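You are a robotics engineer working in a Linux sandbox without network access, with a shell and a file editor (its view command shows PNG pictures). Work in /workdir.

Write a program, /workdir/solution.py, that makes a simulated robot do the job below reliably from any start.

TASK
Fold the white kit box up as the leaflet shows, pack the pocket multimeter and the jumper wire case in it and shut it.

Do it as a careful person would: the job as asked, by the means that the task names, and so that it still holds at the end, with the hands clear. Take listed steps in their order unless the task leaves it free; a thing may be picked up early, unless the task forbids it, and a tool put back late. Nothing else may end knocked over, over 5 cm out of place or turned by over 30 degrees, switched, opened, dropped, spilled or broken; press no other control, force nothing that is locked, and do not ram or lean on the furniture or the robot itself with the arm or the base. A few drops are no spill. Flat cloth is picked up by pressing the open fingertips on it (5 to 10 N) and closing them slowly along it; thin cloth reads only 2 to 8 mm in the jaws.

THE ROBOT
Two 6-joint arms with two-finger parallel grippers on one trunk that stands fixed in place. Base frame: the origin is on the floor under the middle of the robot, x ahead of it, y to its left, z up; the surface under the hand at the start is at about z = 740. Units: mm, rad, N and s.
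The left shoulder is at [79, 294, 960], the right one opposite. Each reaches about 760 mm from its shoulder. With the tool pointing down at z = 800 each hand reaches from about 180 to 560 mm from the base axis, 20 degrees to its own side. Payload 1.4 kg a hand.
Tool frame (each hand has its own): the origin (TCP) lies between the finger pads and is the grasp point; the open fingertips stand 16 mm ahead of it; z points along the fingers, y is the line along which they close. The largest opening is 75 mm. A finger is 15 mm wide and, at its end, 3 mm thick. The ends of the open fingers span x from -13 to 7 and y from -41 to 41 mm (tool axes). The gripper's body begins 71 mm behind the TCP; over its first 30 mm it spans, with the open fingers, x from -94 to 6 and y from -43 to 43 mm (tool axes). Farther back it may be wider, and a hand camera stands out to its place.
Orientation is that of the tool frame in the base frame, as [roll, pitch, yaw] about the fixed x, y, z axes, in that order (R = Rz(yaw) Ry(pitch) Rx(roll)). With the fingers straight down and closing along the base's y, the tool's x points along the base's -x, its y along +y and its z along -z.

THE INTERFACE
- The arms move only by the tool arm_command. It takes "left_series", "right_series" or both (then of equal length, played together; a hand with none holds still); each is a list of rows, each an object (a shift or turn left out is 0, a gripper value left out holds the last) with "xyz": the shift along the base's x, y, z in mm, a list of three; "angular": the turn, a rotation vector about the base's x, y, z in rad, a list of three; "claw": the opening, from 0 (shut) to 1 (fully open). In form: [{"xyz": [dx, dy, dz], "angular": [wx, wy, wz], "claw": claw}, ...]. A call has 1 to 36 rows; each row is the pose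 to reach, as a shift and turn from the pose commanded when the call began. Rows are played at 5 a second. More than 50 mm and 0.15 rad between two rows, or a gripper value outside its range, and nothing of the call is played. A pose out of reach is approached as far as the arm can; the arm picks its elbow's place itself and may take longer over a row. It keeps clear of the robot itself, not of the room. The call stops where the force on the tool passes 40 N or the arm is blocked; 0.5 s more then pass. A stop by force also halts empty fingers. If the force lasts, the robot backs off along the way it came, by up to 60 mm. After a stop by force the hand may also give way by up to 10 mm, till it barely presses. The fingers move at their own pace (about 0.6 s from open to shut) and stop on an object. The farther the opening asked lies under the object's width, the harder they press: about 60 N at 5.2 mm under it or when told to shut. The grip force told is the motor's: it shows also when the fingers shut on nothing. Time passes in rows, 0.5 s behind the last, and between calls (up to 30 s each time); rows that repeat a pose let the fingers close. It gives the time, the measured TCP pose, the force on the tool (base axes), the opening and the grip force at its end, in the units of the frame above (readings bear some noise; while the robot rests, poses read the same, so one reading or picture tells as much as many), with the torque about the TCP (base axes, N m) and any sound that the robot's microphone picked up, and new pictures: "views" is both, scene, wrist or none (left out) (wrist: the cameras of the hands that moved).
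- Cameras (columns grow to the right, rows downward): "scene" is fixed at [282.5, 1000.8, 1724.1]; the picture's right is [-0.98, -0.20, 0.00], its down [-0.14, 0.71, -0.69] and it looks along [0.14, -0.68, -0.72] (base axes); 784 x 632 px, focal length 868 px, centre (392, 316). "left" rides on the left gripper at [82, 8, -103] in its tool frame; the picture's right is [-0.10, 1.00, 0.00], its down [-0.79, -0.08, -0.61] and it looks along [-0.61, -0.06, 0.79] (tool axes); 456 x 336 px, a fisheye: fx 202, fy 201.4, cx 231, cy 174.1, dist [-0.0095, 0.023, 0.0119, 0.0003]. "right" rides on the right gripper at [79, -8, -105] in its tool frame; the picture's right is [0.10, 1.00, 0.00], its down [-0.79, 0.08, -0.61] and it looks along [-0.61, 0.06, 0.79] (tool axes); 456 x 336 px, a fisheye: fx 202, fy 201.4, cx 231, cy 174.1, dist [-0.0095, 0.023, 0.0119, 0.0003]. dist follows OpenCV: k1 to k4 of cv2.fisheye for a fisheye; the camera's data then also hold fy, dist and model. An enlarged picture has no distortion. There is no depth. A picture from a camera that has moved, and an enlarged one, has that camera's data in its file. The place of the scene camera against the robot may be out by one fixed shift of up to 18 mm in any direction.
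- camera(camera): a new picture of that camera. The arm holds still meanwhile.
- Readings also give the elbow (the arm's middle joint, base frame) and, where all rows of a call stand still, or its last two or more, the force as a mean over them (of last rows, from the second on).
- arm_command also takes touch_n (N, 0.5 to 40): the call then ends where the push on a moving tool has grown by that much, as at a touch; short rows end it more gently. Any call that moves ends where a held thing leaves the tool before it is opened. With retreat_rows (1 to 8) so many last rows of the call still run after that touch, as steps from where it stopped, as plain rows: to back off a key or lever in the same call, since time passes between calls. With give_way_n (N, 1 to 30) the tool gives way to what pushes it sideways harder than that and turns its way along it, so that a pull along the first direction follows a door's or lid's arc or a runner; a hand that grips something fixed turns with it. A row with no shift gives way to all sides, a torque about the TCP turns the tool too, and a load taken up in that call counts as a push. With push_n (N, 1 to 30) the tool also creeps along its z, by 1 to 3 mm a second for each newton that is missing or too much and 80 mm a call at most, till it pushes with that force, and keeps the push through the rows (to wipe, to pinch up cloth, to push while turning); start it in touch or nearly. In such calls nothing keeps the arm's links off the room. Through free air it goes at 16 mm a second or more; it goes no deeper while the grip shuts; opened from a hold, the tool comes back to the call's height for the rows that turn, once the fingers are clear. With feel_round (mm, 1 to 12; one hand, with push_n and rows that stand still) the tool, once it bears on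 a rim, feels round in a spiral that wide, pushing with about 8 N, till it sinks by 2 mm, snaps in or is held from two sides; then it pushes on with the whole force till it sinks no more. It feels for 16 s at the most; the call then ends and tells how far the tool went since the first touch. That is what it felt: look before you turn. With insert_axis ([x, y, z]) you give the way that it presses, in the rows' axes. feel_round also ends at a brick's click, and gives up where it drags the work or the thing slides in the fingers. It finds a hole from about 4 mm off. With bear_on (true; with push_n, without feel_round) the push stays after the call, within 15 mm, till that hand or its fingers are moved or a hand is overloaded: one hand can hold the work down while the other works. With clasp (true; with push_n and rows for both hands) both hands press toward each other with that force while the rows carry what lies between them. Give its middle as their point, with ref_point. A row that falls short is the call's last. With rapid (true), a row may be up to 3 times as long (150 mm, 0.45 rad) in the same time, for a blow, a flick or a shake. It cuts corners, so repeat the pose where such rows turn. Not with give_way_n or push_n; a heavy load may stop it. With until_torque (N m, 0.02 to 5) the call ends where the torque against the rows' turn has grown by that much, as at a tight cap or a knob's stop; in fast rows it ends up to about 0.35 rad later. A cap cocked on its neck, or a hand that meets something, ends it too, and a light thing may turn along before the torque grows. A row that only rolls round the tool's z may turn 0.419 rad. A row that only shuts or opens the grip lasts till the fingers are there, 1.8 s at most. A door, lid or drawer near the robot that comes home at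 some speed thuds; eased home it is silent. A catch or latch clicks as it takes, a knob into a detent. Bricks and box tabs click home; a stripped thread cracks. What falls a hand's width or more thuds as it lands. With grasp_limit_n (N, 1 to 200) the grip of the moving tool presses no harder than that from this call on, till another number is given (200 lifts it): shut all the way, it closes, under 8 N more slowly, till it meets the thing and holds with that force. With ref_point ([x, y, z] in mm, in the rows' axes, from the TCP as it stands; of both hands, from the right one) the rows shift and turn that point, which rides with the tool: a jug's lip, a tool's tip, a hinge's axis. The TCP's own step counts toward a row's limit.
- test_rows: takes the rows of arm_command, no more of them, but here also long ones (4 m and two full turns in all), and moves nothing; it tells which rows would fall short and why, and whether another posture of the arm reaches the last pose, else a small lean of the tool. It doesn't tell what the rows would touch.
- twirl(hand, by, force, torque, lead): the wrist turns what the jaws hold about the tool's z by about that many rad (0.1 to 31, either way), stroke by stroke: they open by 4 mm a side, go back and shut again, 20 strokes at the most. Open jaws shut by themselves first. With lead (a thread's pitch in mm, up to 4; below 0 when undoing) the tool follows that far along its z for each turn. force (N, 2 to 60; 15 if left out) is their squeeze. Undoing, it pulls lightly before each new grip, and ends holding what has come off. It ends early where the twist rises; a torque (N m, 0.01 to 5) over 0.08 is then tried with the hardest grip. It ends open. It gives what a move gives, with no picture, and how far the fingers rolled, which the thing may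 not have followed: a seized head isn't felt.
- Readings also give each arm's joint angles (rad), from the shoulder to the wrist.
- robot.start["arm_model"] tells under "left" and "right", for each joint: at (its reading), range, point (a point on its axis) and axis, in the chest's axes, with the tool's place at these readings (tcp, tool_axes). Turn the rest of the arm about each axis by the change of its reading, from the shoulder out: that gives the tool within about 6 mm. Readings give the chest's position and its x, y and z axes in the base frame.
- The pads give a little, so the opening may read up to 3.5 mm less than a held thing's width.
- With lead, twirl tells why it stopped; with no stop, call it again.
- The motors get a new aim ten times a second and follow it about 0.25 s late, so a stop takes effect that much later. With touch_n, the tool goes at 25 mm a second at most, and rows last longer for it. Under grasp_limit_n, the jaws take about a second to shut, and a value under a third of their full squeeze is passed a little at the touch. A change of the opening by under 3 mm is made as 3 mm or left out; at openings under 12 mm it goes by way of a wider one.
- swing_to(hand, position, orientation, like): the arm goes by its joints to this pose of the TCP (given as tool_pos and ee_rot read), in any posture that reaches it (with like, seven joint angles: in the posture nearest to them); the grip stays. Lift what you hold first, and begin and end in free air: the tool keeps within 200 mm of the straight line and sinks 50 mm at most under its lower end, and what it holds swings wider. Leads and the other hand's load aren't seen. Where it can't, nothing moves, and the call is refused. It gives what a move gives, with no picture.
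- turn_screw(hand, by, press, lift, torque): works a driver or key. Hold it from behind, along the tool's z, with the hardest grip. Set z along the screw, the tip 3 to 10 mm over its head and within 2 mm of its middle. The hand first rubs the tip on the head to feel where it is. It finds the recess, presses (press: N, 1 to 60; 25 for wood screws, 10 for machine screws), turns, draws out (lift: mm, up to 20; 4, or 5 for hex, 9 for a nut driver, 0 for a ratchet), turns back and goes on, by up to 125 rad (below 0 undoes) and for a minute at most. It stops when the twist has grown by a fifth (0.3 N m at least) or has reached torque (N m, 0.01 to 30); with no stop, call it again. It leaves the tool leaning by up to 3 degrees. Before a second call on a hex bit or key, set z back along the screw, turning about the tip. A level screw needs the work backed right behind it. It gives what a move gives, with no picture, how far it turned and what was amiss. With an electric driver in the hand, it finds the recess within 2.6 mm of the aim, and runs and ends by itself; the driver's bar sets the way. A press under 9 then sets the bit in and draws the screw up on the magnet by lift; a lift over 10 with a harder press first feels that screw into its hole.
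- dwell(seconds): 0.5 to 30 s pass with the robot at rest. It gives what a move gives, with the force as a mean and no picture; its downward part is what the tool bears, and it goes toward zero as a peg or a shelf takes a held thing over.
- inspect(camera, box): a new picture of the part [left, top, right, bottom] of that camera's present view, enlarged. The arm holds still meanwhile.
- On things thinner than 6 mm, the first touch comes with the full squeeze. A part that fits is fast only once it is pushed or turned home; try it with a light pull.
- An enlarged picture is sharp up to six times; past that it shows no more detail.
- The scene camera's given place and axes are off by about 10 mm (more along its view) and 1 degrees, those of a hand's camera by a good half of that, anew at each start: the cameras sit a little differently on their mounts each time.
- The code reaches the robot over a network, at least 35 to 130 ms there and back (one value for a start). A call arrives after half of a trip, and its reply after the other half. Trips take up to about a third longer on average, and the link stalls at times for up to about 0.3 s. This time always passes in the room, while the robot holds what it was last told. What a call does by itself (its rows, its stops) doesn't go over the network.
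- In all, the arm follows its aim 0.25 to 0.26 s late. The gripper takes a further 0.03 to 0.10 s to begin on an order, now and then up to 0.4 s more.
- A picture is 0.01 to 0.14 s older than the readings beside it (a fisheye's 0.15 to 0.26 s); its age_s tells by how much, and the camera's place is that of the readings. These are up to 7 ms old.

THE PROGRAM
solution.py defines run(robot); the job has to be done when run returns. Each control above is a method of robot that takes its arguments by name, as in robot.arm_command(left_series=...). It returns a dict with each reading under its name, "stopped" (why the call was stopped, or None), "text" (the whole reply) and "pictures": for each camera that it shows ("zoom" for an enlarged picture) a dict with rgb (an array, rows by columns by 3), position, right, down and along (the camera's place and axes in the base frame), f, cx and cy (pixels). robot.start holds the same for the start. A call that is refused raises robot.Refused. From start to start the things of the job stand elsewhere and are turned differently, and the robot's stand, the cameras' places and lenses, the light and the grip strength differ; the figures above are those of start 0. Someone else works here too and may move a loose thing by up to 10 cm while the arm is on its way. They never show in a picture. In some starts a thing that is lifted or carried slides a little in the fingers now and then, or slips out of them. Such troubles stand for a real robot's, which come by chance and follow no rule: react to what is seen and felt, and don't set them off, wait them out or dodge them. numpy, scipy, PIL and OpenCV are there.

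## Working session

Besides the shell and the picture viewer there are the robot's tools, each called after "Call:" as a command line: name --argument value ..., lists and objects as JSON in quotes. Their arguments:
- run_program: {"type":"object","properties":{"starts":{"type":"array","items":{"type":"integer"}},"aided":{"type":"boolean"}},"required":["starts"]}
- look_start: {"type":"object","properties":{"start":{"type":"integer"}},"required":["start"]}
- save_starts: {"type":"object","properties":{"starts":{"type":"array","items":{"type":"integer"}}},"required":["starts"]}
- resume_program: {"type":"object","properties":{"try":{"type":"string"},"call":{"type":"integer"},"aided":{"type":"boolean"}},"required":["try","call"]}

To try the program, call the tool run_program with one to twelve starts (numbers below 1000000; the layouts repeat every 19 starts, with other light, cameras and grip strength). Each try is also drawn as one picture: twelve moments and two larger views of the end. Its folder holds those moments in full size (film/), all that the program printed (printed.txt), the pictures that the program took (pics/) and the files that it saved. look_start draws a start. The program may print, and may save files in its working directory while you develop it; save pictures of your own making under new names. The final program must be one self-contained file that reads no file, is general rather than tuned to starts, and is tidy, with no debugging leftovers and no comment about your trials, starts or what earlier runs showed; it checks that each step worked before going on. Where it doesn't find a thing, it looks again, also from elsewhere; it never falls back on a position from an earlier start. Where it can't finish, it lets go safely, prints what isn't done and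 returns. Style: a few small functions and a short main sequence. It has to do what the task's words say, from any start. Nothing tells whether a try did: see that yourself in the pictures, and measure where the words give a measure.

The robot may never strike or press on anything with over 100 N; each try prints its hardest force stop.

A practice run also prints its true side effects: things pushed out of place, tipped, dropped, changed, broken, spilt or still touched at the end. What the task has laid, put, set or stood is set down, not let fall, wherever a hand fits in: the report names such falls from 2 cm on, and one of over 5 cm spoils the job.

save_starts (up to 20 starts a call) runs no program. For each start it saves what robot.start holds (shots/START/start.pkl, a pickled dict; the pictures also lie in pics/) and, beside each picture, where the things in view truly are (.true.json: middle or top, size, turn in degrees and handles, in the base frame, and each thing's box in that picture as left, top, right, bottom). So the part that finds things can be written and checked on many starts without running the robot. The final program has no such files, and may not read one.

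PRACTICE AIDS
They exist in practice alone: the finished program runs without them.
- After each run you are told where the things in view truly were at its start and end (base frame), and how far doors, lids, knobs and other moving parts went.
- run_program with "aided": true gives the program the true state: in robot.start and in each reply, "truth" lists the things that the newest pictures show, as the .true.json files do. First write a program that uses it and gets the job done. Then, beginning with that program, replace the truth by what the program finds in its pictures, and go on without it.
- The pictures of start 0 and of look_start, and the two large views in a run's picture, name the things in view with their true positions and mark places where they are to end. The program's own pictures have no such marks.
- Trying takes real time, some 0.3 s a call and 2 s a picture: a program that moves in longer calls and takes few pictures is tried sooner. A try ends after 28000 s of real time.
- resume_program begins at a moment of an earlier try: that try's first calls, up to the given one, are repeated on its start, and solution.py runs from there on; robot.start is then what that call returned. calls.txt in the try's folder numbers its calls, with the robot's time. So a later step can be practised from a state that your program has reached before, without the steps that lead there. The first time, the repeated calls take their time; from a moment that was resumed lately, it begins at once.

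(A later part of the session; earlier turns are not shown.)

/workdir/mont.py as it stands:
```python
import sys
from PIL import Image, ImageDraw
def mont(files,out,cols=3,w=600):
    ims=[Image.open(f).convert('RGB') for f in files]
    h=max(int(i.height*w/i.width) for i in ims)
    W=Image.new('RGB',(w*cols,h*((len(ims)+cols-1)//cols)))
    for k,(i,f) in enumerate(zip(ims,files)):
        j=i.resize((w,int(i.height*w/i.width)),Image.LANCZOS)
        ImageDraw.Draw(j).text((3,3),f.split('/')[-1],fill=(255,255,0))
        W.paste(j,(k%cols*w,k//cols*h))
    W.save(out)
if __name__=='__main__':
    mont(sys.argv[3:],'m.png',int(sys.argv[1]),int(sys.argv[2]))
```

View /workdir/rect.png

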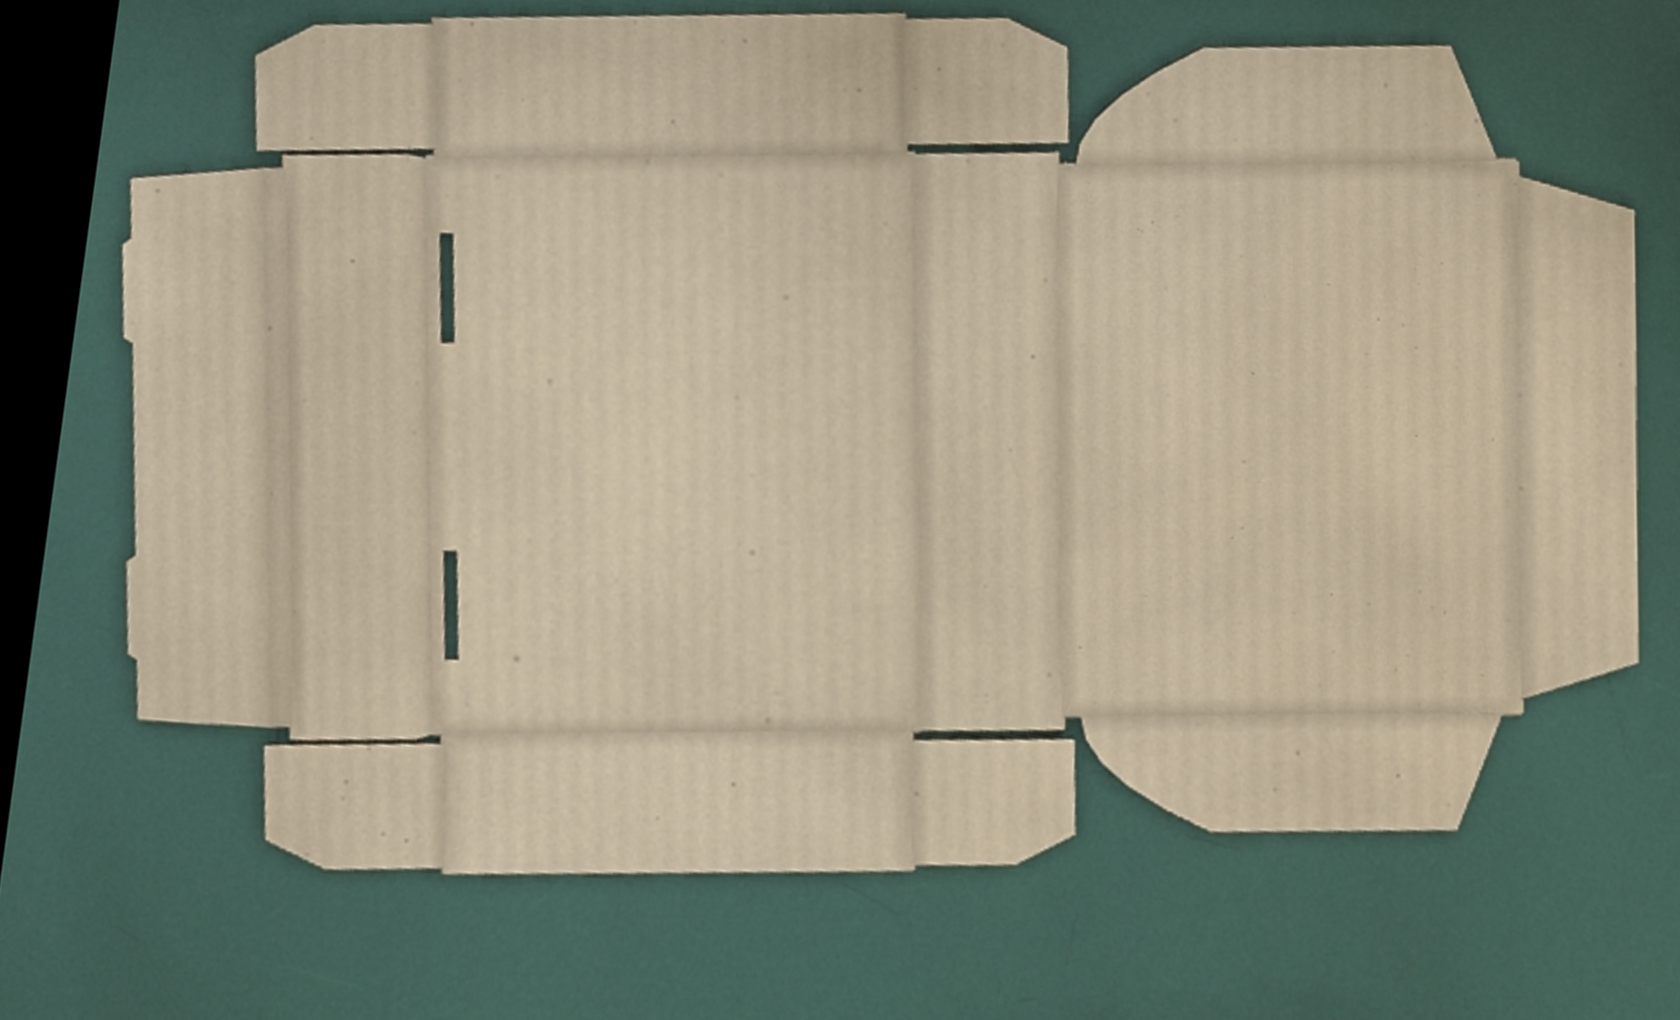

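```bash
cd /workdir && ls runs/002_start0/pics/*zoom.png runs/003_start15/pics/*zoom.png; python mont.py 3 520 $(ls runs/002_start0/pics/*zoom.png runs/003_start15/pics/*zoom.png | head -9)
```

```text
runs/002_start0/pics/001_zoom.png
runs/002_start0/pics/002_zoom.png
runs/002_start0/pics/003_zoom.png
runs/002_start0/pics/004_zoom.png
runs/002_start0/pics/005_zoom.png
runs/002_start0/pics/006_zoom.png
runs/002_start0/pics/007_zoom.png
runs/003_start15/pics/001_zoom.png
runs/003_start15/pics/002_zoom.png
runs/003_start15/pics/003_zoom.png
runs/003_start15/pics/004_zoom.png
runs/003_start15/pics/005_zoom.png
runs/003_start15/pics/006_zoom.png
runs/003_start15/pics/007_zoom.png
runs/003_start15/pics/008_zoom.png
runs/003_start15/pics/009_zoom.png
runs/003_start15/pics/010_zoom.png
```

View /workdir/m.png

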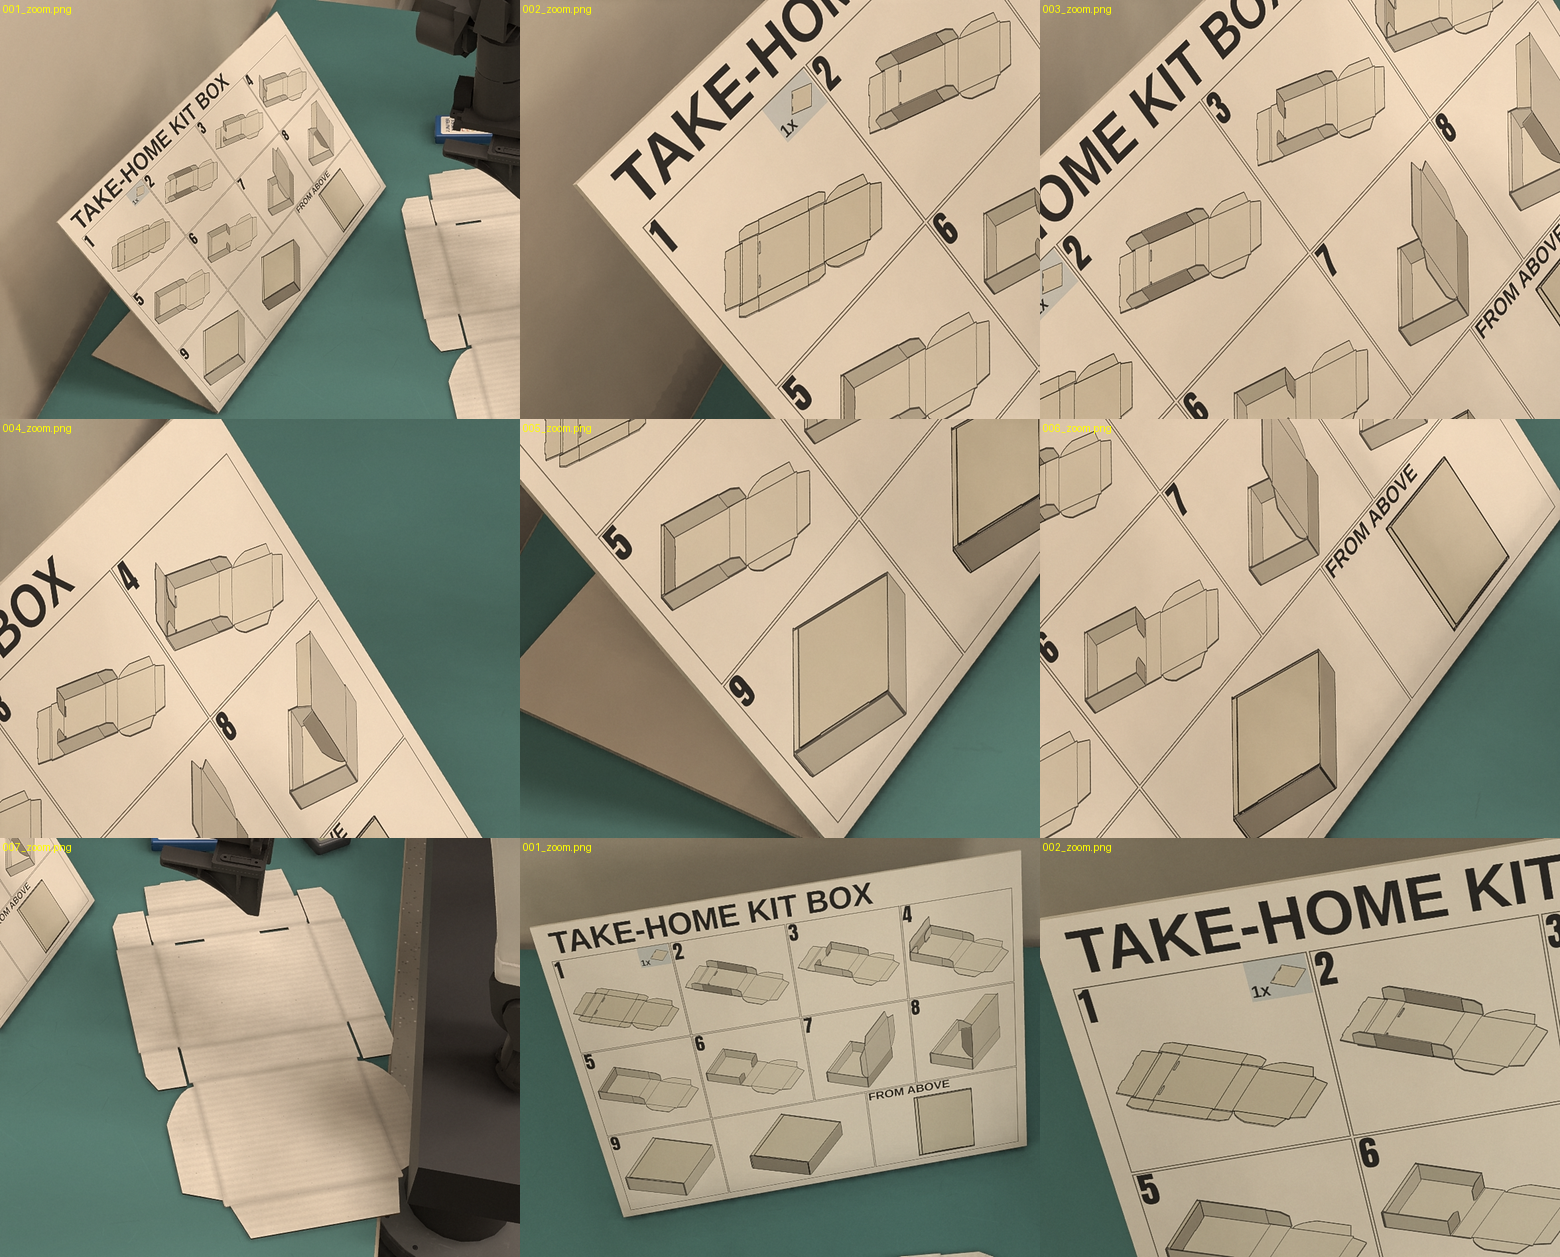

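```bash
cd /workdir && cat src/e_packing.py
```

```text
# ---------------------------------------------------------------- packing and shutting

ITEM_SOLE = np.array([(x, y, 0) for x in (-28, 0, 28) for y in np.linspace(-58, 58, 7)])


def gap(blocks, points):
    return min([block.gaps(np.pad(points, ((0, 0), (0, 1)))).min() for block in blocks], default=np.inf)


def taking(frame, flip, tilt, along, cant=0):
    """The step in which the open jaws stand astride a thing's width, tilted along its length and canted across it."""
    axes = (frame @ turn(X, tilt) @ turn(Y, cant) @ turn(Z, 90 * flip) @ turn(Y, 180))[:3, :3]
    return Step(pose(axes, apply(frame, (0, along, 4 + abs(tilt) / 8 + abs(cant) / 2)) - axes @ TIP), WIDEST)


def low_way(rig, name, take, *stops):
    """Steps that carry an item by the stops, no higher than it must go to clear what lies on its way."""
    blocks = rig.box.blocks() + [block for block in rig.things.values() if block.name != name]
    sole = apply(inverse(take.pose) @ rig.things[name].frame, ITEM_SOLE * (1.3, 1.1, 1))
    postures = [joints_for('right', step.pose) for step in (take, *stops)]
    way = [chain('right', q)[0] for ends in zip(postures, postures[1:]) for q in np.linspace(*ends, 14)]
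    way = [shift(0, 0, take.pose[2, 3] - T[2, 3]) @ T for T in way]
    rises = [next((rise for rise in (18, 40) if gap(blocks, apply(T, sole) + rise * Z) > 11), 70) for T in way]
    return [Step(T, 0).lifted(max(rises[max(k - 1, 0):k + 2])) for k, T in enumerate(way)]


def bear(rig, name, steps, pace):
    """Lead the held item through the steps, but stop as soon as it is lost."""
    arm = rig.arms['right']
    for _ in range(3):
        steps = rig.play('right', steps, pace=pace)
        if arm.width < ITEM_SIZES[name][0] - 8:
            rig.things[name] = item_at(name, on_table(*arm.pose[:2, 3], heading(rig.things[name].frame)))
            raise Failed(f'the {name} slipped out')
        if not steps:
            return
    raise Failed(f'the {name} is held up')


def slid(rig, item, face):
    """How a held item has moved in the jaws since they showed this face. Both are given in the tool's frame."""
    picture = Picture(rig, 'right')
    picture.frame = rig.arms['right'].mount
    places = [(item.frame @ shift(0, 0, rise) @ turn(X, pitch), 30) for rise in range(-16, 9, 2) for pitch in range(-30, 31, 3)]
    found = recognise(item, face, picture, places) or item
    debug(' slid', (inverse(item.frame) @ found.frame)[:3, 3], np.degrees(rotvec((inverse(item.frame) @ found.frame)[:3, :3])))
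    return found.frame @ inverse(item.frame)


def pick_up(rig, name, take):
    """Grip an item. Returns it in the tool's frame, with the face that it shows to the camera there."""
    arm, item = rig.arms['right'], rig.things[name]
    rig.move('right', [take.back(70), take.back(30)], pace=20, squeeze=FIRM)
    rig.settle('right', 1.5)
    rig.move('right', [take], pace=8)
    if abs(rig.grip('right', 0, 30) - ITEM_SIZES[name][0]) > 5:
        raise Failed(f'the jaws missed the {name}')
    peek(rig, 'taken', 'right')
    arm.trim *= 0
    picture, held = Picture(rig, 'right'), item._replace(frame=inverse(take.pose) @ item.frame)
    picture.frame = arm.mount
    return held, face_of(held, picture)


def set_down(rig, name, put):
    loose = put._replace(width=ITEM_SIZES[name][0] + 10)
    bear(rig, name, [put.lifted(12)], 15)
    rig.settle('right', 1.5)
    bear(rig, name, [put.lifted(-2)._replace(force=-2 * Z)], 4)
    peek(rig, 'down', 'right')
    rig.grip('right', loose.width)
    rig.move('right', [loose.back(70)], pace=20)


def lined_up(rig, name, put, run_up):
    """The step from which an item goes straight in from the box's front, over nothing but the front wall."""
    inward = rig.box.frame[:3, 1]
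    return put.moved(np.clip((rig.things[name].frame - put.pose)[:3, 3] @ inward, -run_up, 0) * inward)


def taking_room(rig, name, way):
    take = taking(rig.things[name].frame, *way)
    return rig.alone('right', [take, take.back(70)], but=[name])


def putting_room(rig, name, put, run_up):
    loose = put._replace(width=ITEM_SIZES[name][0] + 10)
    return rig.alone('right', [lined_up(rig, name, put, run_up).lifted(70), put.lifted(70), loose], but=[name])


def plan_transfer(rig, name, goals, run_up):
    """The best of the goals for an item, and the way to hold it."""
    ways = [(abs(tilt) / 4 + along / 4 + abs(cant), (flip, tilt, along * -np.sign(tilt), cant))
            for flip in (1, -1) for tilt in (0, 15, -15, 30, -30, 45, -45, 55, -55)
            for along in (0, 25, 38)[:3 if tilt else 1] for cant in (0, 6, -6, 12, -12)]
    rooms = {way: taking_room(rig, name, way) for _, way in ways}
    options = [(cost + extra, (goal, way)) for cost, way in ways if rooms[way] > -2 for extra, goal in goals]
    return best_of('carry the ' + name, options,
                   lambda c: min(rooms[c[1]], putting_room(rig, name, taking(c[0], *c[1][:3]), run_up)))


def transfer(rig, name, goals, run_up=0):
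    """Pick an item up and set it down at one of the goals, which are pairs of cost and frame."""
    goal, way = plan_transfer(rig, name, goals, run_up)
    rig.worker = 'right'
    rig.park('left')
    rig.travel('right', taking(rig.things[name].frame, *way).back(70))
    rig.astray.add(name)
    picture = Picture(rig, 'right')
    if not spot(rig, name, picture):
        raise Failed(f'the {name} is not where it was')
    rig.faces[name] = face_of(rig.things[name], picture)
    if taking_room(rig, name, way) < -2:
        rig.astray.discard(name)
        raise Failed(f'the {name} has to be taken another way')
    take, put = taking(rig.things[name].frame, *way), taking(goal, *way[:3])._replace(width=0)
    held, face = pick_up(rig, name, take)
    bear(rig, name, low_way(rig, name, take, lined_up(rig, name, put, run_up), put), 25)
    peek(rig, 'carried', 'right')
    level = put._replace(pose=put.pose @ inverse(slid(rig, held, face)))
    if putting_room(rig, name, level, 0) <= 0:
        level = put.moved(level.pose[:3, 3] - put.pose[:3, 3])
    set_down(rig, name, level)
    rig.things[name] = item_at(name, goal)
    seek(rig, name)


def set_aside(rig, name, boxes):
    """Put an item where the right hand reaches it well, clear of the box in each of these places."""
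    blocks = sum((box.blocks() for box in boxes), [block for block in rig.things.values() if block.name != name])
    spots = sorted(itertools.product(range(280, 541, 20), range(-400, -179, 20), range(0, 180, 45)),
                   key=lambda spot: np.hypot(spot[0] - 380, spot[1] + 260))
    free = (spot for spot in spots for sole in [apply(on_table(*spot), ITEM_SOLE)]
            if on_top(rig.table, sole).min() > 12 and gap(blocks, sole + 2 * Z) > 32)
    transfer(rig, name, [(k / 4, on_table(x, y, yaw + turned))
                         for k, (x, y, yaw) in enumerate(itertools.islice(free, 12)) for turned in (0, 180)])


def pack(rig, name):
    """Put an item in its slot. If no hold suits both places, set it aside to take it anew."""
    try:
        transfer(rig, name, [(0, rig.box.frame @ shift(*SLOTS[name]) @ turn(Z, yaw)) for yaw in (0, 180)], run_up=185)
    except NoRoom:
        set_aside(rig, name, [rig.box])


def pushing(box, axes, wall, lid, radius):
    """The step in which a finger's back bears on the lid from behind."""
    frame = box.folded({'back wall': wall, 'lid': lid}).frames['lid']
    if wall + lid >= 90:
        return touching(axes, apply(frame, (0, 128.7 + radius, 0)), frame[:3, 2])
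    corner = apply(frame, (0, 283, 0))
    return touching(axes, corner - (153 - radius) * Z + 3 * box.frame[:3, 1], -box.frame[:3, 1])


def horning(rig, choice, depth=8):
    """Steps that lay the shut fingers over the front wall's inner edge, as a ramp for the flap, and take them out."""
    tilt, roll, x = choice
    axes, inward = pointing(heading(rig.box.frame) - 90, tilt, roll), rig.box.frame[:3, 1]
    under = np.array([-1.5, -np.sign(axes[2, 1]) * (3.2 + depth * 0.22), 16 - depth])
    horn = Step(pose(axes, apply(rig.box.frame, (x, -73.9, 51.5)) - axes @ under), 0)
    return [horn.moved(30 * Z + 6 * inward), horn.moved(6 * inward)], [horn._replace(force=-2 * Z), horn.back(40)]


def lid_closing(rig, choice):
    box, (roll, lean) = rig.box, choice
    wall, lid = box.angles['back wall'], box.angles['lid']

    def at(wall, lid):
        share = np.clip((wall + lid - 100) / 50, 0, 1)
        return pushing(box, pointing(heading(box.frame) + 90, lean * share, roll), wall, lid, 125 - 20 * share)

    first = at(wall, lid).moved(22 * box.frame[:3, 1])
    up = [at(angle, lid) for angle in np.linspace(wall, 90, 5)]
    return [first.lifted(50), first], up + [at(90, angle) for angle in np.linspace(lid, 68, 8)], [at(90, 78), at(90, 90)]


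def tuck_flap(rig, horn, almost):
    """The right fingers draw the flap's edge in, and the left ones press on the lid till it has slid down them."""
    inward = rig.box.frame[:3, 1]
    rig.move('right', [horn.moved(14 * horn.pose[:3, 2] + 3 * inward)], pace=3, rest=2)
    peek(rig, 'drawn', 'right')
    for force in (2, 5, 8, 12):
        rig.move('left', [almost._replace(force=-force * (inward / 4 + Z))], pace=8, rest=2)
        peek(rig, 'pressed', 'left')
        if rig.arms['left'].pose[2, 3] > almost.pose[2, 3] + 19:
            rig.let_go('left')
            raise Failed('the flap does not slide in')


def press_lid(rig, shut, withdrawn):
    """Hold the lid down while the right fingers come out from under it, and press it home."""
    down = -(rig.box.frame[:3, 1] / 3 + Z)
    rig.move('left', [shut._replace(force=8 * down)], pace=8)
    rig.move('right', [withdrawn], pace=5)
    peek(rig, 'out', 'left')
    rig.park('right')
    rig.move('left', [shut._replace(force=12 * down)], pace=8)
    rig.wait(6)
    rig.move('left', [shut], pace=10)
    rig.move('left', [shut.lifted(12)], pace=4)
    rig.move('left', [shut.lifted(90)], pace=10)


def shut_lid(rig, name):
    """The left hand swings the lid over and presses it down, while the right one guides its flap in."""
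    def room(choice):
        horn, (coming, over, down) = horning(rig, choice[0])[1], lid_closing(rig, choice[1])
        mate = rig.arms['right'].bulk(horn)
        return min(rig.clearance('left', sampled([coming, over]) + down, moving=['back wall'], mate=mate),
                   rig.alone('right', horn))

    options = [(tilt - 30 + abs(x) / 8 + (lean - 25) / 3, ((tilt, flip, x), (roll, lean))) for tilt, flip, x, roll, lean
               in itertools.product((30, 35), (90, -90), (0, -25, 25), (90, -90), (25, 35))]
    for_right, for_left = best_of('shut the lid', options, room)
    coming, (horn, withdrawn) = approach(rig, 'right', horning, for_right)
    rig.move('right', coming, pace=8, squeeze=FIRM)
    rig.settle('right')
    rig.move('right', [horn], pace=3)
    peek(rig, 'horn', 'right')
    coming, over, (almost, shut) = approach(rig, 'left', lid_closing, for_left)
    rig.belief.expect({'back wall': 50, name: 30}, 12)
    rig.move('left', coming, pace=15, squeeze=FIRM)
    rig.move('left', over, pace=12)
    peek(rig, 'over', 'left')
    tuck_flap(rig, horn, almost)
    press_lid(rig, shut, withdrawn)
    rig.belief.expect({'back wall': 88, name: 93}, 3)
    try:
        overview(rig)
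    except Failed:  # a lid that does not hold springs back
        rig.belief.expect({'back wall': 51, name: 55}, 6)
```

```bash
cd /workdir && cat src/a_geometry.py
```

```text
import contextlib
import itertools
import re
from typing import NamedTuple

import cv2
import numpy as np
from scipy.linalg import block_diag
from scipy.optimize import least_squares
from scipy.spatial.distance import cdist
from scipy.spatial.transform import Rotation

X, Y, Z = np.eye(3)
TABLE = 740.0
HANDS = ('left', 'right')


class Failed(Exception):
    """A step did not work."""


class NoRoom(Failed):
    """The arms cannot do a step where the things lie now."""


# ---------------------------------------------------------------- poses

def unit(v):
    return np.asarray(v, float) / np.linalg.norm(v)


def cross(a, b):
    return np.array([a[1] * b[2] - a[2] * b[1], a[2] * b[0] - a[0] * b[2], a[0] * b[1] - a[1] * b[0]])


def rotation(vector):
    return cv2.Rodrigues(np.asarray(vector, float))[0]


def rotvec(matrix):
    return Rotation.from_matrix(matrix).as_rotvec()


def pose(axes=np.eye(3), place=(0, 0, 0)):
    T = np.eye(4)
    T[:3, :3], T[:3, 3] = axes, place
    return T


def inverse(T):
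    return pose(T[:3, :3].T, -T[:3, :3].T @ T[:3, 3])


def apply(T, points):
    return np.asarray(points, float) @ T[:3, :3].T + T[:3, 3]


def shift(*offset):
    return pose(place=offset)


def turn(axis, degrees, about=(0, 0, 0)):
    R = rotation(np.radians(degrees) * np.asarray(axis, float))
    return pose(R, about - R @ about)


def on_table(x, y, yaw):
    return shift(x, y, TABLE) @ turn(Z, yaw)


def heading(T):
    return np.degrees(np.arctan2(T[1, 0], T[0, 0]))


def blend(A, B, share):
    turned = rotation(rotvec(B[:3, :3] @ A[:3, :3].T) * share)
    return pose(turned @ A[:3, :3], A[:3, 3] + (B[:3, 3] - A[:3, 3]) * share)


def ray(degrees):
    return np.array([np.cos(np.radians(degrees)), np.sin(np.radians(degrees)), 0])


def pointing(azimuth, tilt, roll):
    """Tool axes: the fingers point down, with the wrist tilted toward the azimuth."""
    return (turn(ray(azimuth + 90), tilt) @ turn(Z, azimuth + roll) @ turn(Y, 180))[:3, :3]


# ---------------------------------------------------------------- the arms

SIDE = {'left': 1, 'right': -1}
UPPER_ARM, FOREARM, FOREARM_BEND, WRIST_LINK, HAND_LENGTH, HAND_OFFSET = 264.0, 252.2, 0.2402, 74.1, 166.0, 44.5
JOINT_RANGE = np.array([[-2.58, 3.01], [-1.53, 2.05], [0.45, 3.05], [-1.535, 1.535], [0.04, 3.10], [-2.05, 2.05]])
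JOINT_STIFFNESS = np.array([70, 70, 70, 10, 10, 10]) * 1e3  # N mm per rad
TIP = np.array([-1.5, 0, 16])  # between the fingertips, in the tool frame
WIDEST = 75.0
FIRM = 55  # a limit on the squeeze that lets the gripper use its whole strength, in N


def shoulder(hand):
    return np.array([60, 300 * SIDE[hand], 960.0])


def joints_for(hand, T):
    """Joint angles for a tool pose. The elbow is stretched, and so out of its range, where the pose is too far."""
    x, z = T[:3, 0], T[:3, 2]
    wrist = T[:3, 3] - HAND_LENGTH * z - HAND_OFFSET * x - shoulder(hand)
    outward = unit(wrist * (1, 1, 0))
    across = cross(Z, outward)
    link = unit(z - (z @ across) * across)
    fore = wrist - WRIST_LINK * link
    reach, height = fore @ outward - 20, fore[2]
    cosine = (reach ** 2 + height ** 2 - UPPER_ARM ** 2 - FOREARM ** 2) / (2 * UPPER_ARM * FOREARM)
    elbow = np.arccos(np.clip(cosine, -1, 1))
    lift = np.arctan2(reach, height) - np.arctan2(FOREARM * np.sin(elbow), UPPER_ARM + FOREARM * np.cos(elbow))
    pitch = np.arctan2(link @ outward, link[2]) % (2 * np.pi)
    x0 = cross(across, link)
    return np.array([-SIDE[hand] * np.arctan2(outward[1], outward[0]), lift, elbow + FOREARM_BEND,
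                     pitch - lift - elbow - FOREARM_BEND, np.pi / 2 + SIDE[hand] * np.arcsin(z @ across),
                     -SIDE[hand] * np.arctan2(x @ cross(z, x0), x @ x0)])


def chain(hand, q):
    """The tool pose at these joint angles, with the joints' axes and a point on each."""
    side = SIDE[hand]
    outward = np.array([np.cos(q[0]), -side * np.sin(q[0]), 0])
    across = cross(Z, outward)
    upper, fore, link = (outward * np.sin(a) + Z * np.cos(a) for a in (q[1], q[1] + q[2] - FOREARM_BEND, q[1:4].sum()))
    points = shoulder(hand) + np.cumsum(
        [0 * Z, 20 * outward, UPPER_ARM * upper, FOREARM * fore, WRIST_LINK * link, 0 * Z], 0)
    z = link * np.sin(q[4]) - side * across * np.cos(q[4])
    x0 = cross(across, link)
    x = x0 * np.cos(q[5]) - side * cross(z, x0) * np.sin(q[5])
    T = pose(np.array([x, cross(z, x), z]).T, points[5] + HAND_LENGTH * z + HAND_OFFSET * x)
    return T, np.array([-side * Z, across, across, across, -side * x0, -side * z]), points


def footing(hand, errors):
    """How an arm's foot is displaced. Its errors are six joint angles, a shift and two tilts."""
    return shift(*shoulder(hand) + errors[6:9]) @ pose(rotation([*errors[9:], 0])) @ shift(*-shoulder(hand))


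def true_pose(hand, reading, errors):
    return footing(hand, errors) @ chain(hand, joints_for(hand, reading) + errors[:6])[0]


FINGER_BALLS = np.array([(x, radius, z, radius) for z, radius, xs in (
    (14.4, 1.6, (-7, -1.5, 4)), (6, 2.6, (-11, -4, 3)), (-3, 3.6, (-16, -7, 2.5)), (-14, 4.8, (-23, -11, 1)),
    (-27, 6.2, (-32, -16, 0)), (-42, 8, (-50, -25, -2)), (-58, 11, (-85, -65, -45, -25, -4))) for x in xs])
HAND_BALLS = np.array([(x, y, -80, 10) for x in (-85, -58, -31, -4) for y in (-34, 0, 34)]
                      + [(-44.5, 0, z, 31) for z in (-112, -140, -170)] + [(-82, 0, -100, 15), (92, 0, -115, 20)]
                      + [(x, 0, -115, 10) for x in (0, 25, 50)])
FINGERTIP_BALLS = 24  # so many of the first balls are the part of the fingers that works on things
GRIPPER_BALLS = 2 * len(FINGER_BALLS) + len(HAND_BALLS)


def arm_fingers(width):
    finger = FINGER_BALLS + (0, width / 2, 0, 0)
    return np.hstack([finger, finger * (1, -1, 1, 1)]).reshape(-1, 4)


def arm_balls(hand, q, width):
    """The arm as balls (x, y, z, radius), from the fingertips to the shoulder."""
    T, axes, points = chain(hand, q)
    balls = np.vstack([arm_fingers(width), HAND_BALLS])
    balls[:, :3] = apply(T, balls[:, :3])
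    motor = SIDE[hand] * axes[4]
    links = [(*points[4] + 42 * motor, 33), (*points[4] + 65 * motor, 33),
             (*(points[3] + points[4]) / 2 + 38 * motor, 30), (*points[3], 40), (*points[2], 50)]
    links += [(*points[3] + (points[2] - points[3]) * s, 36) for s in (0.16, 0.32, 0.48, 0.64, 0.8)]
    links += [(*points[2] + (points[1] - points[2]) * s, 38) for s in (0.2, 0.4, 0.6)]
    return np.vstack([balls, links])


class Block(NamedTuple):
    name: str
    frame: np.ndarray
    low: tuple
    high: tuple

    def gaps(self, balls):
        local = (balls[:, :3] - self.frame[:3, 3]) @ self.frame[:3, :3]
        beyond = np.maximum(self.low - local, local - self.high)
        return np.linalg.norm(np.maximum(beyond, 0), axis=1) + np.minimum(beyond.max(1), 0) - balls[:, 3]

    def grown(self, margin):
        return self._replace(low=np.subtract(self.low, margin), high=np.add(self.high, margin))

    def covers(self, eye, points):
        """Whether the block lies between the eye and these points."""
        start, ways = apply(inverse(self.frame), eye), (points - eye) @ self.frame[:3, :3] + 1e-9
        a, b = (self.low - start) / ways, (self.high - start) / ways
        return np.maximum(np.minimum(a, b).max(-1), 0) < np.minimum(np.maximum(a, b).min(-1), 1)


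STAND = (Block('beam', pose(), (-110, -430, 790), (140, 430, 880)), Block('pole', pose(), (-90, -40, 0), (-10, 40, 1800)))
TABLE_TOP = Block('table', pose(), (0, -2000, 0), (2000, 2000, TABLE))


# ---------------------------------------------------------------- the box
# Its frame lies under the middle of the base: y points to the lid, x to the right side.

CARD = 3.0


def mirrored(outline):
    return [(-x, y) for x, y in outline[::-1]]


def symmetric(half):
    return half + mirrored(half)


class Panel(NamedTuple):
    parent: str
    axis: tuple
    pivot: tuple
    outline: list


SIDE_WALL = [(96.6, -78.2), (143.5, -78.2), (143.5, 78.2), (96.6, 78.2)]
FRONT_EAR = [(98.8, -78.2), (98.8, -137.1), (131.0, -137.1), (141.4, -116.5), (141.4, -78.2)]
BACK_EAR = [(99.5, 78.2), (141.5, 78.2), (141.5, 112.7), (131.2, 132.4), (99.5, 132.4)]
WING = [(91.8, 134.8), (98.3, 136), (106.7, 141.2), (113.6, 149), (122.4, 163.3), (129.9, 178.5), (129.9, 259.9),
        (91.8, 275.3)]
SLOT = [(34.7, -76.8), (70.9, -76.8), (70.9, -72.5), (34.7, -72.5)]
PANELS = {
    'base': Panel(None, None, None, symmetric([(96.6, -81.6), (96.6, 81.6)])),
    'right side': Panel('base', -Y, (96.6, 0), SIDE_WALL),
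    'left side': Panel('base', Y, (-96.6, 0), mirrored(SIDE_WALL)),
    'right front ear': Panel('right side', -X, (96.6, -78.2), FRONT_EAR),
    'left front ear': Panel('left side', -X, (-96.6, -78.2), mirrored(FRONT_EAR)),
    'right back ear': Panel('right side', X, (96.6, 78.2), BACK_EAR),
    'left back ear': Panel('left side', X, (-96.6, 78.2), mirrored(BACK_EAR)),
    'front wall': Panel('base', -X, (0, -81.6), symmetric([(97, -128.5), (97, -81.6)])),
    'wall top': Panel('front wall', -X, (0, -128.5), symmetric([(93, -135.3), (93, -128.5)])),
    'inner wall': Panel('wall top', -X, (0, -135.3), symmetric(
        [(35.5, -179), (37, -182), (69, -182), (70.5, -179), (89.7, -179), (92.8, -135.3)])),
    'back wall': Panel('base', X, (0, 81.6), symmetric([(96.4, 81.6), (96.4, 128.7)])),
    'lid': Panel('back wall', X, (0, 128.7), symmetric([(92.5, 128.7), (92.5, 281.7)])),
    'right lid wing': Panel('lid', -Y, (91.8, 281.7), WING),
    'left lid wing': Panel('lid', Y, (-91.8, 281.7), mirrored(WING)),
    'lid flap': Panel('lid', X, (0, 281.7), symmetric([(86.5, 281.7), (75, 320)])),
}


class Box:
    """Where the box lies and how far each crease is folded, in degrees."""

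    def __init__(self, frame, angles=None):
        self.frame = frame
        self.angles = {**dict.fromkeys(list(PANELS)[1:], 0.0), **(angles or {})}
        self.frames = {'base': frame}
        for name, angle in self.angles.items():
            panel = PANELS[name]
            self.frames[name] = self.frames[panel.parent] @ turn(panel.axis, angle, np.r_[panel.pivot, CARD / 2])

    def folded(self, angles):
        return Box(self.frame, {**self.angles, **angles})

    def crease(self, name):
        """A crease's frame: x runs out along the unfolded panel, y is the way it folds, z is its axis."""
        panel = PANELS[name]
        return self.frames[panel.parent] @ pose(np.array([cross(Z, panel.axis), Z, panel.axis]).T,
                                                (*panel.pivot, CARD / 2))

    def blocks(self, moving=()):
        """The panels as obstacles, but for the moving ones and what hangs on them."""
        left_out, blocks = set(moving), []
        for name, panel in PANELS.items():
            if name in left_out or panel.parent in left_out:
                left_out.add(name)
            else:
                blocks.append(Block(name, self.frames[name], (*np.min(panel.outline, 0), 0),
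                                    (*np.max(panel.outline, 0), CARD)))
        return blocks

    def sweep(self, name, angles):
        """The blocks that a panel and what hangs on it pass through as it is folded to these angles."""
        fixed = {block.name for block in self.blocks([name])}
        return [block for angle in angles for block in self.folded({name: angle}).blocks() if block.name not in fixed]


# ---------------------------------------------------------------- what is believed

ARM_ERRORS = np.r_[np.radians([0, 0.5, 0.4, 0, 0, 0]), 0, 0, -4, np.radians([0, -1.1])]
ARM_DOUBTS = np.r_[np.radians([0.4, 0.6, 0.6, 2.5, 1.5, 3]), 10, 2.5, 3, np.radians([0.25, 0.4])]
JOINT_SLACK = np.radians([0.12, 0.12, 0.12, 0.3, 0.3, 0.3])  # what differs from one posture to the next
ARM_PART, PLACE_PART = {'left': slice(0, 11), 'right': slice(11, 22)}, [22, 23, 24]
CREASE_PART = {name: 25 + k for k, name in enumerate(list(PANELS)[1:])}


def believed_box(values):
    return Box(on_table(*values[PLACE_PART]), {name: values[k] for name, k in CREASE_PART.items()})


class Belief:
    """The arms' errors, the box's place and the creases' angles, as a mean and its covariance."""

    def __init__(self):
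        self.update(np.r_[ARM_ERRORS, ARM_ERRORS, np.zeros(17)],
                    np.diag(np.r_[ARM_DOUBTS, ARM_DOUBTS, np.full(17, 0.2)] ** 2))

    def update(self, mean, spread):
        self.mean, self.spread, self.box = mean, spread, believed_box(mean)

    def errors(self, hand):
        return self.mean[ARM_PART[hand]].copy()

    def reset(self, parts, values, doubts):
        mean, spread = self.mean.copy(), self.spread.copy()
        mean[parts] = values
        spread[parts, :] = spread[:, parts] = 0
        spread[parts, parts] = np.square(doubts)
        self.update(mean, spread)

    def expect(self, angles, doubt=8):
        self.reset([CREASE_PART[name] for name in angles], list(angles.values()), doubt)

    def loosen(self):
        """Allow for the box having slid a little, and for its folds having crept."""
        self.spread += np.diag(np.r_[np.zeros(22), 3, 3, 1, 0.015 * self.mean[25:]] ** 2)
```

```bash
cd /workdir && cat src/b_motion.py
```

```text
# ---------------------------------------------------------------- moving

class Step(NamedTuple):
    """Where a hand is truly to be, how wide open, and with what force it is to push there."""
    pose: np.ndarray
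    width: float
    force: np.ndarray = np.zeros(3)
    at: np.ndarray = TIP

    def moved(self, offset):
        return self._replace(pose=shift(*offset) @ self.pose)

    def lifted(self, height):
        return Step(shift(0, 0, height) @ self.pose, self.width, at=self.at)

    def back(self, distance):
        return Step(self.pose @ shift(0, 0, -distance), self.width)

    def toward(self, other, share):
        return Step(blend(self.pose, other.pose, share),
                    *(a + (b - a) * share for a, b in zip(self[1:], other[1:])))


def other(hand):
    return HANDS[hand == 'left']


def parked(hand):
    return Step(chain(hand, np.array([-0.6, 0.0, 1.55, 1.3, np.pi / 2, 0]))[0], WIDEST)


def stride(A, B, pace):
    """How many rows it takes from one pose to the next at so many mm a row."""
    angle = np.linalg.norm(rotvec(B[:3, :3] @ A[:3, :3].T))
    return max(np.linalg.norm(B[:3, 3] - A[:3, 3]), 310 * angle) / pace


def apart(bulk, other_bulk):
    """The room between two arms, the lesser of that in their true and in their commanded postures."""
    pairs = zip(*(b[:, :, FINGERTIP_BALLS:].reshape(2, -1, 4) for b in (bulk, other_bulk)))
    return min((cdist(a[:, :3], b[:, :3]) - a[:, 3:] - b[:, 3]).min() for a, b in pairs) - 8


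class Arm:
    def __init__(self, hand, reply):
        self.hand = hand
        self.errors = ARM_ERRORS
        self.mount = None  # the camera's frame in the tool's
        self.trim = np.zeros(6)  # what is added to the command against the joints' friction
        self.read(reply)
        self.command = self.reading
        self.step = Step(self.pose, WIDEST)

    def read(self, reply):
        turned = Rotation.from_euler('xyz', reply[self.hand + '_ee_rot']).as_matrix()
        self.reading = pose(turned, reply[self.hand + '_tool_pos'])
        self.width, self.joints = reply[self.hand + '_gripper_width'], reply[self.hand + '_joint angles']

    @property
    def pose(self):
        return true_pose(self.hand, self.reading, self.errors)

    def give(self, step):
        """How far the soft joints give under the step's force, and how far the tool then lags and turns."""
        T, axes, points = chain(self.hand, joints_for(self.hand, step.pose))
        give = np.cross(axes, apply(T, step.at) - points) @ step.force / JOINT_STIFFNESS
        return give, np.linalg.norm(give @ np.cross(axes, T[:3, 3] - points)), np.linalg.norm(give @ axes)

    def strain(self, step):
        """The joints' give, cut back to what is allowed, and what share of that the step asks for."""
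        if not step.force.any():
            return np.zeros(6), 0
        give, lag, angle = self.give(step)
        share = max(lag / 145, angle / 0.42, np.abs(give).max() / 0.26)
        return give / max(share, 1), share

    def softness(self, step):
        """An arm that lags far under little force is stopped as blocked. What share of that lag the step asks for."""
        return max((self.give(step)[1] - 3.7 * np.linalg.norm(step.force)) / 42, self.strain(step)[1], 1)

    def aim(self, step):
        """The joint angles to command so that the arm truly rests at the step's pose under the step's force."""
        q = joints_for(self.hand, inverse(footing(self.hand, self.errors)) @ step.pose)
        return q - self.errors[:6] + self.strain(step)[0]

    def command_for(self, step):
        return chain(self.hand, np.clip(self.aim(step) + self.trim, *(JOINT_RANGE + (0.01, -0.01)).T))[0]

    def postures(self, steps):
        """The joint angles at the steps: as they truly will be, and as they are commanded."""
        return np.array([[joints_for(self.hand, step.pose) for step in steps], [self.aim(step) for step in steps]])

    def bulk(self, steps, postures=None, width=None):
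        return np.array([[arm_balls(self.hand, q, width or step.width) for q, step in zip(angles, steps)]
                         for angles in (self.postures(steps) if postures is None else postures)])


class Rig:
    """The robot's two arms and what they must keep clear of."""

    def __init__(self, robot):
        self.robot = robot
        self.arms = {hand: Arm(hand, robot.start) for hand in HANDS}
        self.belief = Belief()
        self.things = {}  # blocks, by name
        self.faces = {}  # the patterns on the items' tops
        self.astray = set()  # the items that have to be looked for
        self.table = None  # the corners of its top
        self.worker = 'left'  # the hand that last came to the box
        self.leads = dict.fromkeys(PANELS, 0.0)  # how much harder a finger is to push inward on each panel
        self.clicks = 0

    @property
    def box(self):
        return self.belief.box

    def note(self, reply):
        for arm in self.arms.values():
            arm.read(reply)
        self.clicks += ''.join(re.findall('heard.*', reply['text'])).count('click')
        debug_reply(self, reply)
        return reply

    def wait(self, seconds):
        self.note(self.robot.dwell(seconds=seconds))

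    def play(self, hand, steps, pace=10, rest=0, squeeze=None):
        """Lead a hand through the steps at so many mm a row. Returns what a stop has left of them."""
        arm, rows = self.arms[hand], []
        last, command = arm.step, arm.command
        for step in steps:
            count = int(max(stride(last.pose, step.pose, pace), stride(command, arm.command_for(step), pace))) + 1
            for i in range(count):
                between = last.toward(step, (i + 1) / count)
                aim = arm.command_for(between)
                parts = int(stride(command, aim, 45)) + 1
                rows += [(blend(command, aim, (k + 1) / parts), between) for k in range(parts)]
                command = aim
            last = step
        rows += rows[-1:] * rest
        options = {'grasp_limit_n': squeeze} if squeeze else {}
        for first in range(0, len(rows), 36):
            part = rows[first:first + 36]
            series = [{'xyz': (T[:3, 3] - arm.command[:3, 3]).tolist(),
                       'angular': rotvec(T[:3, :3] @ arm.command[:3, :3].T).tolist(),
                       'claw': float(np.clip(step.width / WIDEST, 0, 1))} for T, step in part]
            reply = self.note(self.robot.arm_command(**{hand + '_series': series}, **options))
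            arm.command, arm.step = part[-1]
            if reply['stopped'] or 'out of reach' in reply['text']:
                debug_stop(self, hand, reply, part)
                row = re.search(r'row (\d+)', reply['stopped'] or '')
                left = [step for _, step in rows[first + (min(int(row[1]), len(part)) - 1 if row else 0):]]
                arm.trim = np.zeros(6)
                self.anchor(hand, left[0].width if reply['stopped'] else arm.step.width)
                if reply['stopped']:
                    self.resume(other(hand))
                elif np.linalg.norm(left[-1].force) < 1.5 and stride(arm.pose, left[-1].pose, 20) < 1:
                    break
                return left
        return []

    def anchor(self, hand, width):
        """After a stop the commanded pose is not known. Command the pose that is read."""
        arm = self.arms[hand]
        arm.command, arm.step = arm.reading, Step(arm.pose, width)
        with contextlib.suppress(self.robot.Refused):
            self.note(self.robot.swing_to(
                hand=hand, position=arm.reading[:3, 3].tolist(), like=list(arm.joints),
                orientation=Rotation.from_matrix(arm.reading[:3, :3]).as_euler('xyz').tolist()))

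    def resume(self, hand):
        """A stop slackens both arms. Bring the one that stood still back to its step and its force."""
        step = self.arms[hand].step
        self.anchor(hand, step.width)
        self.move(hand, [step], pace=20)

    def move(self, hand, steps, **options):
        """As play, but it takes the way up again after a stop, with less force."""
        for _ in range(4):
            steps = [step._replace(force=0.85 * step.force) for step in self.play(hand, steps, **options)]
            if not steps:
                return
        raise Failed(f'the {hand} hand is held up')

    def settle(self, hand, within=1.0):
        """Lead the command on till the hand has truly come to its step."""
        arm = self.arms[hand]
        for _ in range(3):
            if stride(arm.pose, arm.step.pose, within) < 1:
                break
            arm.trim = np.clip(arm.trim + joints_for(hand, arm.step.pose) - joints_for(hand, arm.pose), -0.15, 0.15)
            self.move(hand, [arm.step], pace=20, rest=1)

    def grip(self, hand, width, squeeze=FIRM):
        self.move(hand, [self.arms[hand].step._replace(width=width)], rest=2, squeeze=squeeze)
        return self.arms[hand].width

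    def clearance(self, hand, steps, box=None, moving=(), working=True, mate=None, but=(), also=()):
        """The least room, in mm, that the arm has at these steps from its joints' ends and from all around."""
        arm, rest = self.arms[hand], self.arms[other(hand)]
        postures = arm.postures(steps)
        angles = postures.reshape(-1, 6)
        room = {'joints': 150 * np.minimum(angles - JOINT_RANGE[:, 0], JOINT_RANGE[:, 1] - angles).min()}
        room['strain'] = np.interp(max(arm.strain(step)[1] for step in steps), (0.9, 1.1, 1.45, 2), (25, 6, 0, -30))
        if min(room.values()) > -10:
            both = arm.bulk(steps, postures)
            room['arm'] = apart(both, rest.bulk([rest.step]) if mate is None else mate)
            wide = arm.bulk(steps, np.linspace(*postures, 3), WIDEST).reshape(-1, 4)
            room['stand'] = min(block.gaps(wide).min() - 24 for block in STAND)
            bulk = both[0, :, FINGERTIP_BALLS if working else 0:].reshape(-1, 4)
            for block in [TABLE_TOP, *(box or self.box).blocks(moving), *also]:
                room[block.name] = min(2 * block.gaps(bulk).min(), room.get(block.name, np.inf))
            for name, block in self.things.items():
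                if name not in but:
                    room[name] = block.gaps(both[0].reshape(-1, 4)).min() - 8
        self.tightest = min(room, key=room.get)
        return room[self.tightest]

    def alone(self, hand, steps, **options):
        """The clearance with the other arm parked."""
        return self.clearance(hand, steps, mate=self.arms[other(hand)].bulk([parked(other(hand))]), **options)

    def let_go(self, hand):
        """If a hand is pressing on something, lift it off."""
        step = self.arms[hand].step
        if step.force.any():
            self.give_way(other(hand), [step.lifted(60)])
            self.move(hand, [step.lifted(0), step.lifted(60)], pace=20)

    def give_way(self, hand, steps):
        """Park a hand if it is idle and in the way of the other one's steps. Returns whether it was."""
        in_way = self.idle(hand) and apart(self.arms[other(hand)].bulk(steps), self.arms[hand].bulk([self.arms[hand].step])) < 12
        if in_way:
            self.move(hand, self.way_to(hand, parked(hand))[0], pace=42)
        return in_way

    def way_to(self, hand, goal):
        """The lowest way through free air that has room enough, or else the one with the most, and that room."""
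        start = self.arms[hand].step
        ends = min(self.clearance(hand, [start, goal], working=False), 16)
        home, best = joints_for(hand, parked(hand).pose), (None, -np.inf)
        for lift, homeward in sorted(itertools.product((0, 50, 100, 150), (0, 0.3, 0.6, 1)), key=lambda w: w[0] + 200 * w[1]):
            a, b = (joints_for(hand, step.moved(lift * Z).pose) for step in (start, goal))
            middle = (a + b) / 2 * (1 - homeward) + home * homeward
            arc = [*np.linspace(a, middle, 6, endpoint=False), *np.linspace(middle, b, 7)]
            way = [Step(chain(hand, q)[0], goal.width) for q in arc]
            way = [start.moved(lift / 2 * Z)] + way + [goal.moved(lift / 2 * Z), goal]
            best = max(best, (way, self.clearance(hand, way, working=False)), key=lambda pair: pair[1])
            if best[1] > ends - 2:
                break
        return thinned([start] + best[0], 40), best[1]

    def travel(self, hand, goal):
        """Bring a hand to a step through free air."""
        self.let_go(hand)
        arm = self.arms[hand]
        arm.trim, arm.errors = np.zeros(6), self.belief.errors(hand)
        way, room = self.way_to(hand, goal)
        if self.give_way(other(hand), way):
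            way, room = self.way_to(hand, goal)
        debug_travel(self, hand, way, room)
        self.move(hand, way, pace=42)

    def idle(self, hand):
        return not self.arms[hand].step.force.any()

    def park(self, hand):
        if stride(self.arms[hand].step.pose, parked(hand).pose, 10) > 1:
            self.travel(hand, parked(hand))


def thinned(steps, pace):
    """The steps after the first, without those that lie less than a row apart."""
    kept = steps[:1]
    for step, following in zip(steps[1:], steps[2:]):
        if stride(kept[-1].pose, following.pose, pace) > 1:
            kept.append(step)
    return kept[1:] + steps[-1:]


def best_of(what, options, room_of):
    """The option that leaves the most room, less what it costs. Options are pairs of cost and choice."""
    best = (-np.inf, -np.inf, None)
    for cost, option in sorted(options, key=lambda pair: pair[0]):
        if 20 - cost <= best[0]:
            break
        room = room_of(option)
        merit = np.interp(room, (-100, -2, 0, 6, 20), (-2000, -1000, -30, 6, 20)) - cost
        if merit > best[0]:
            best = merit, room, option
    debug_plan(what, best[2], room_of)
    if best[1] < -2:
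        raise NoRoom(f'no room to {what}')
    return best[2]
```

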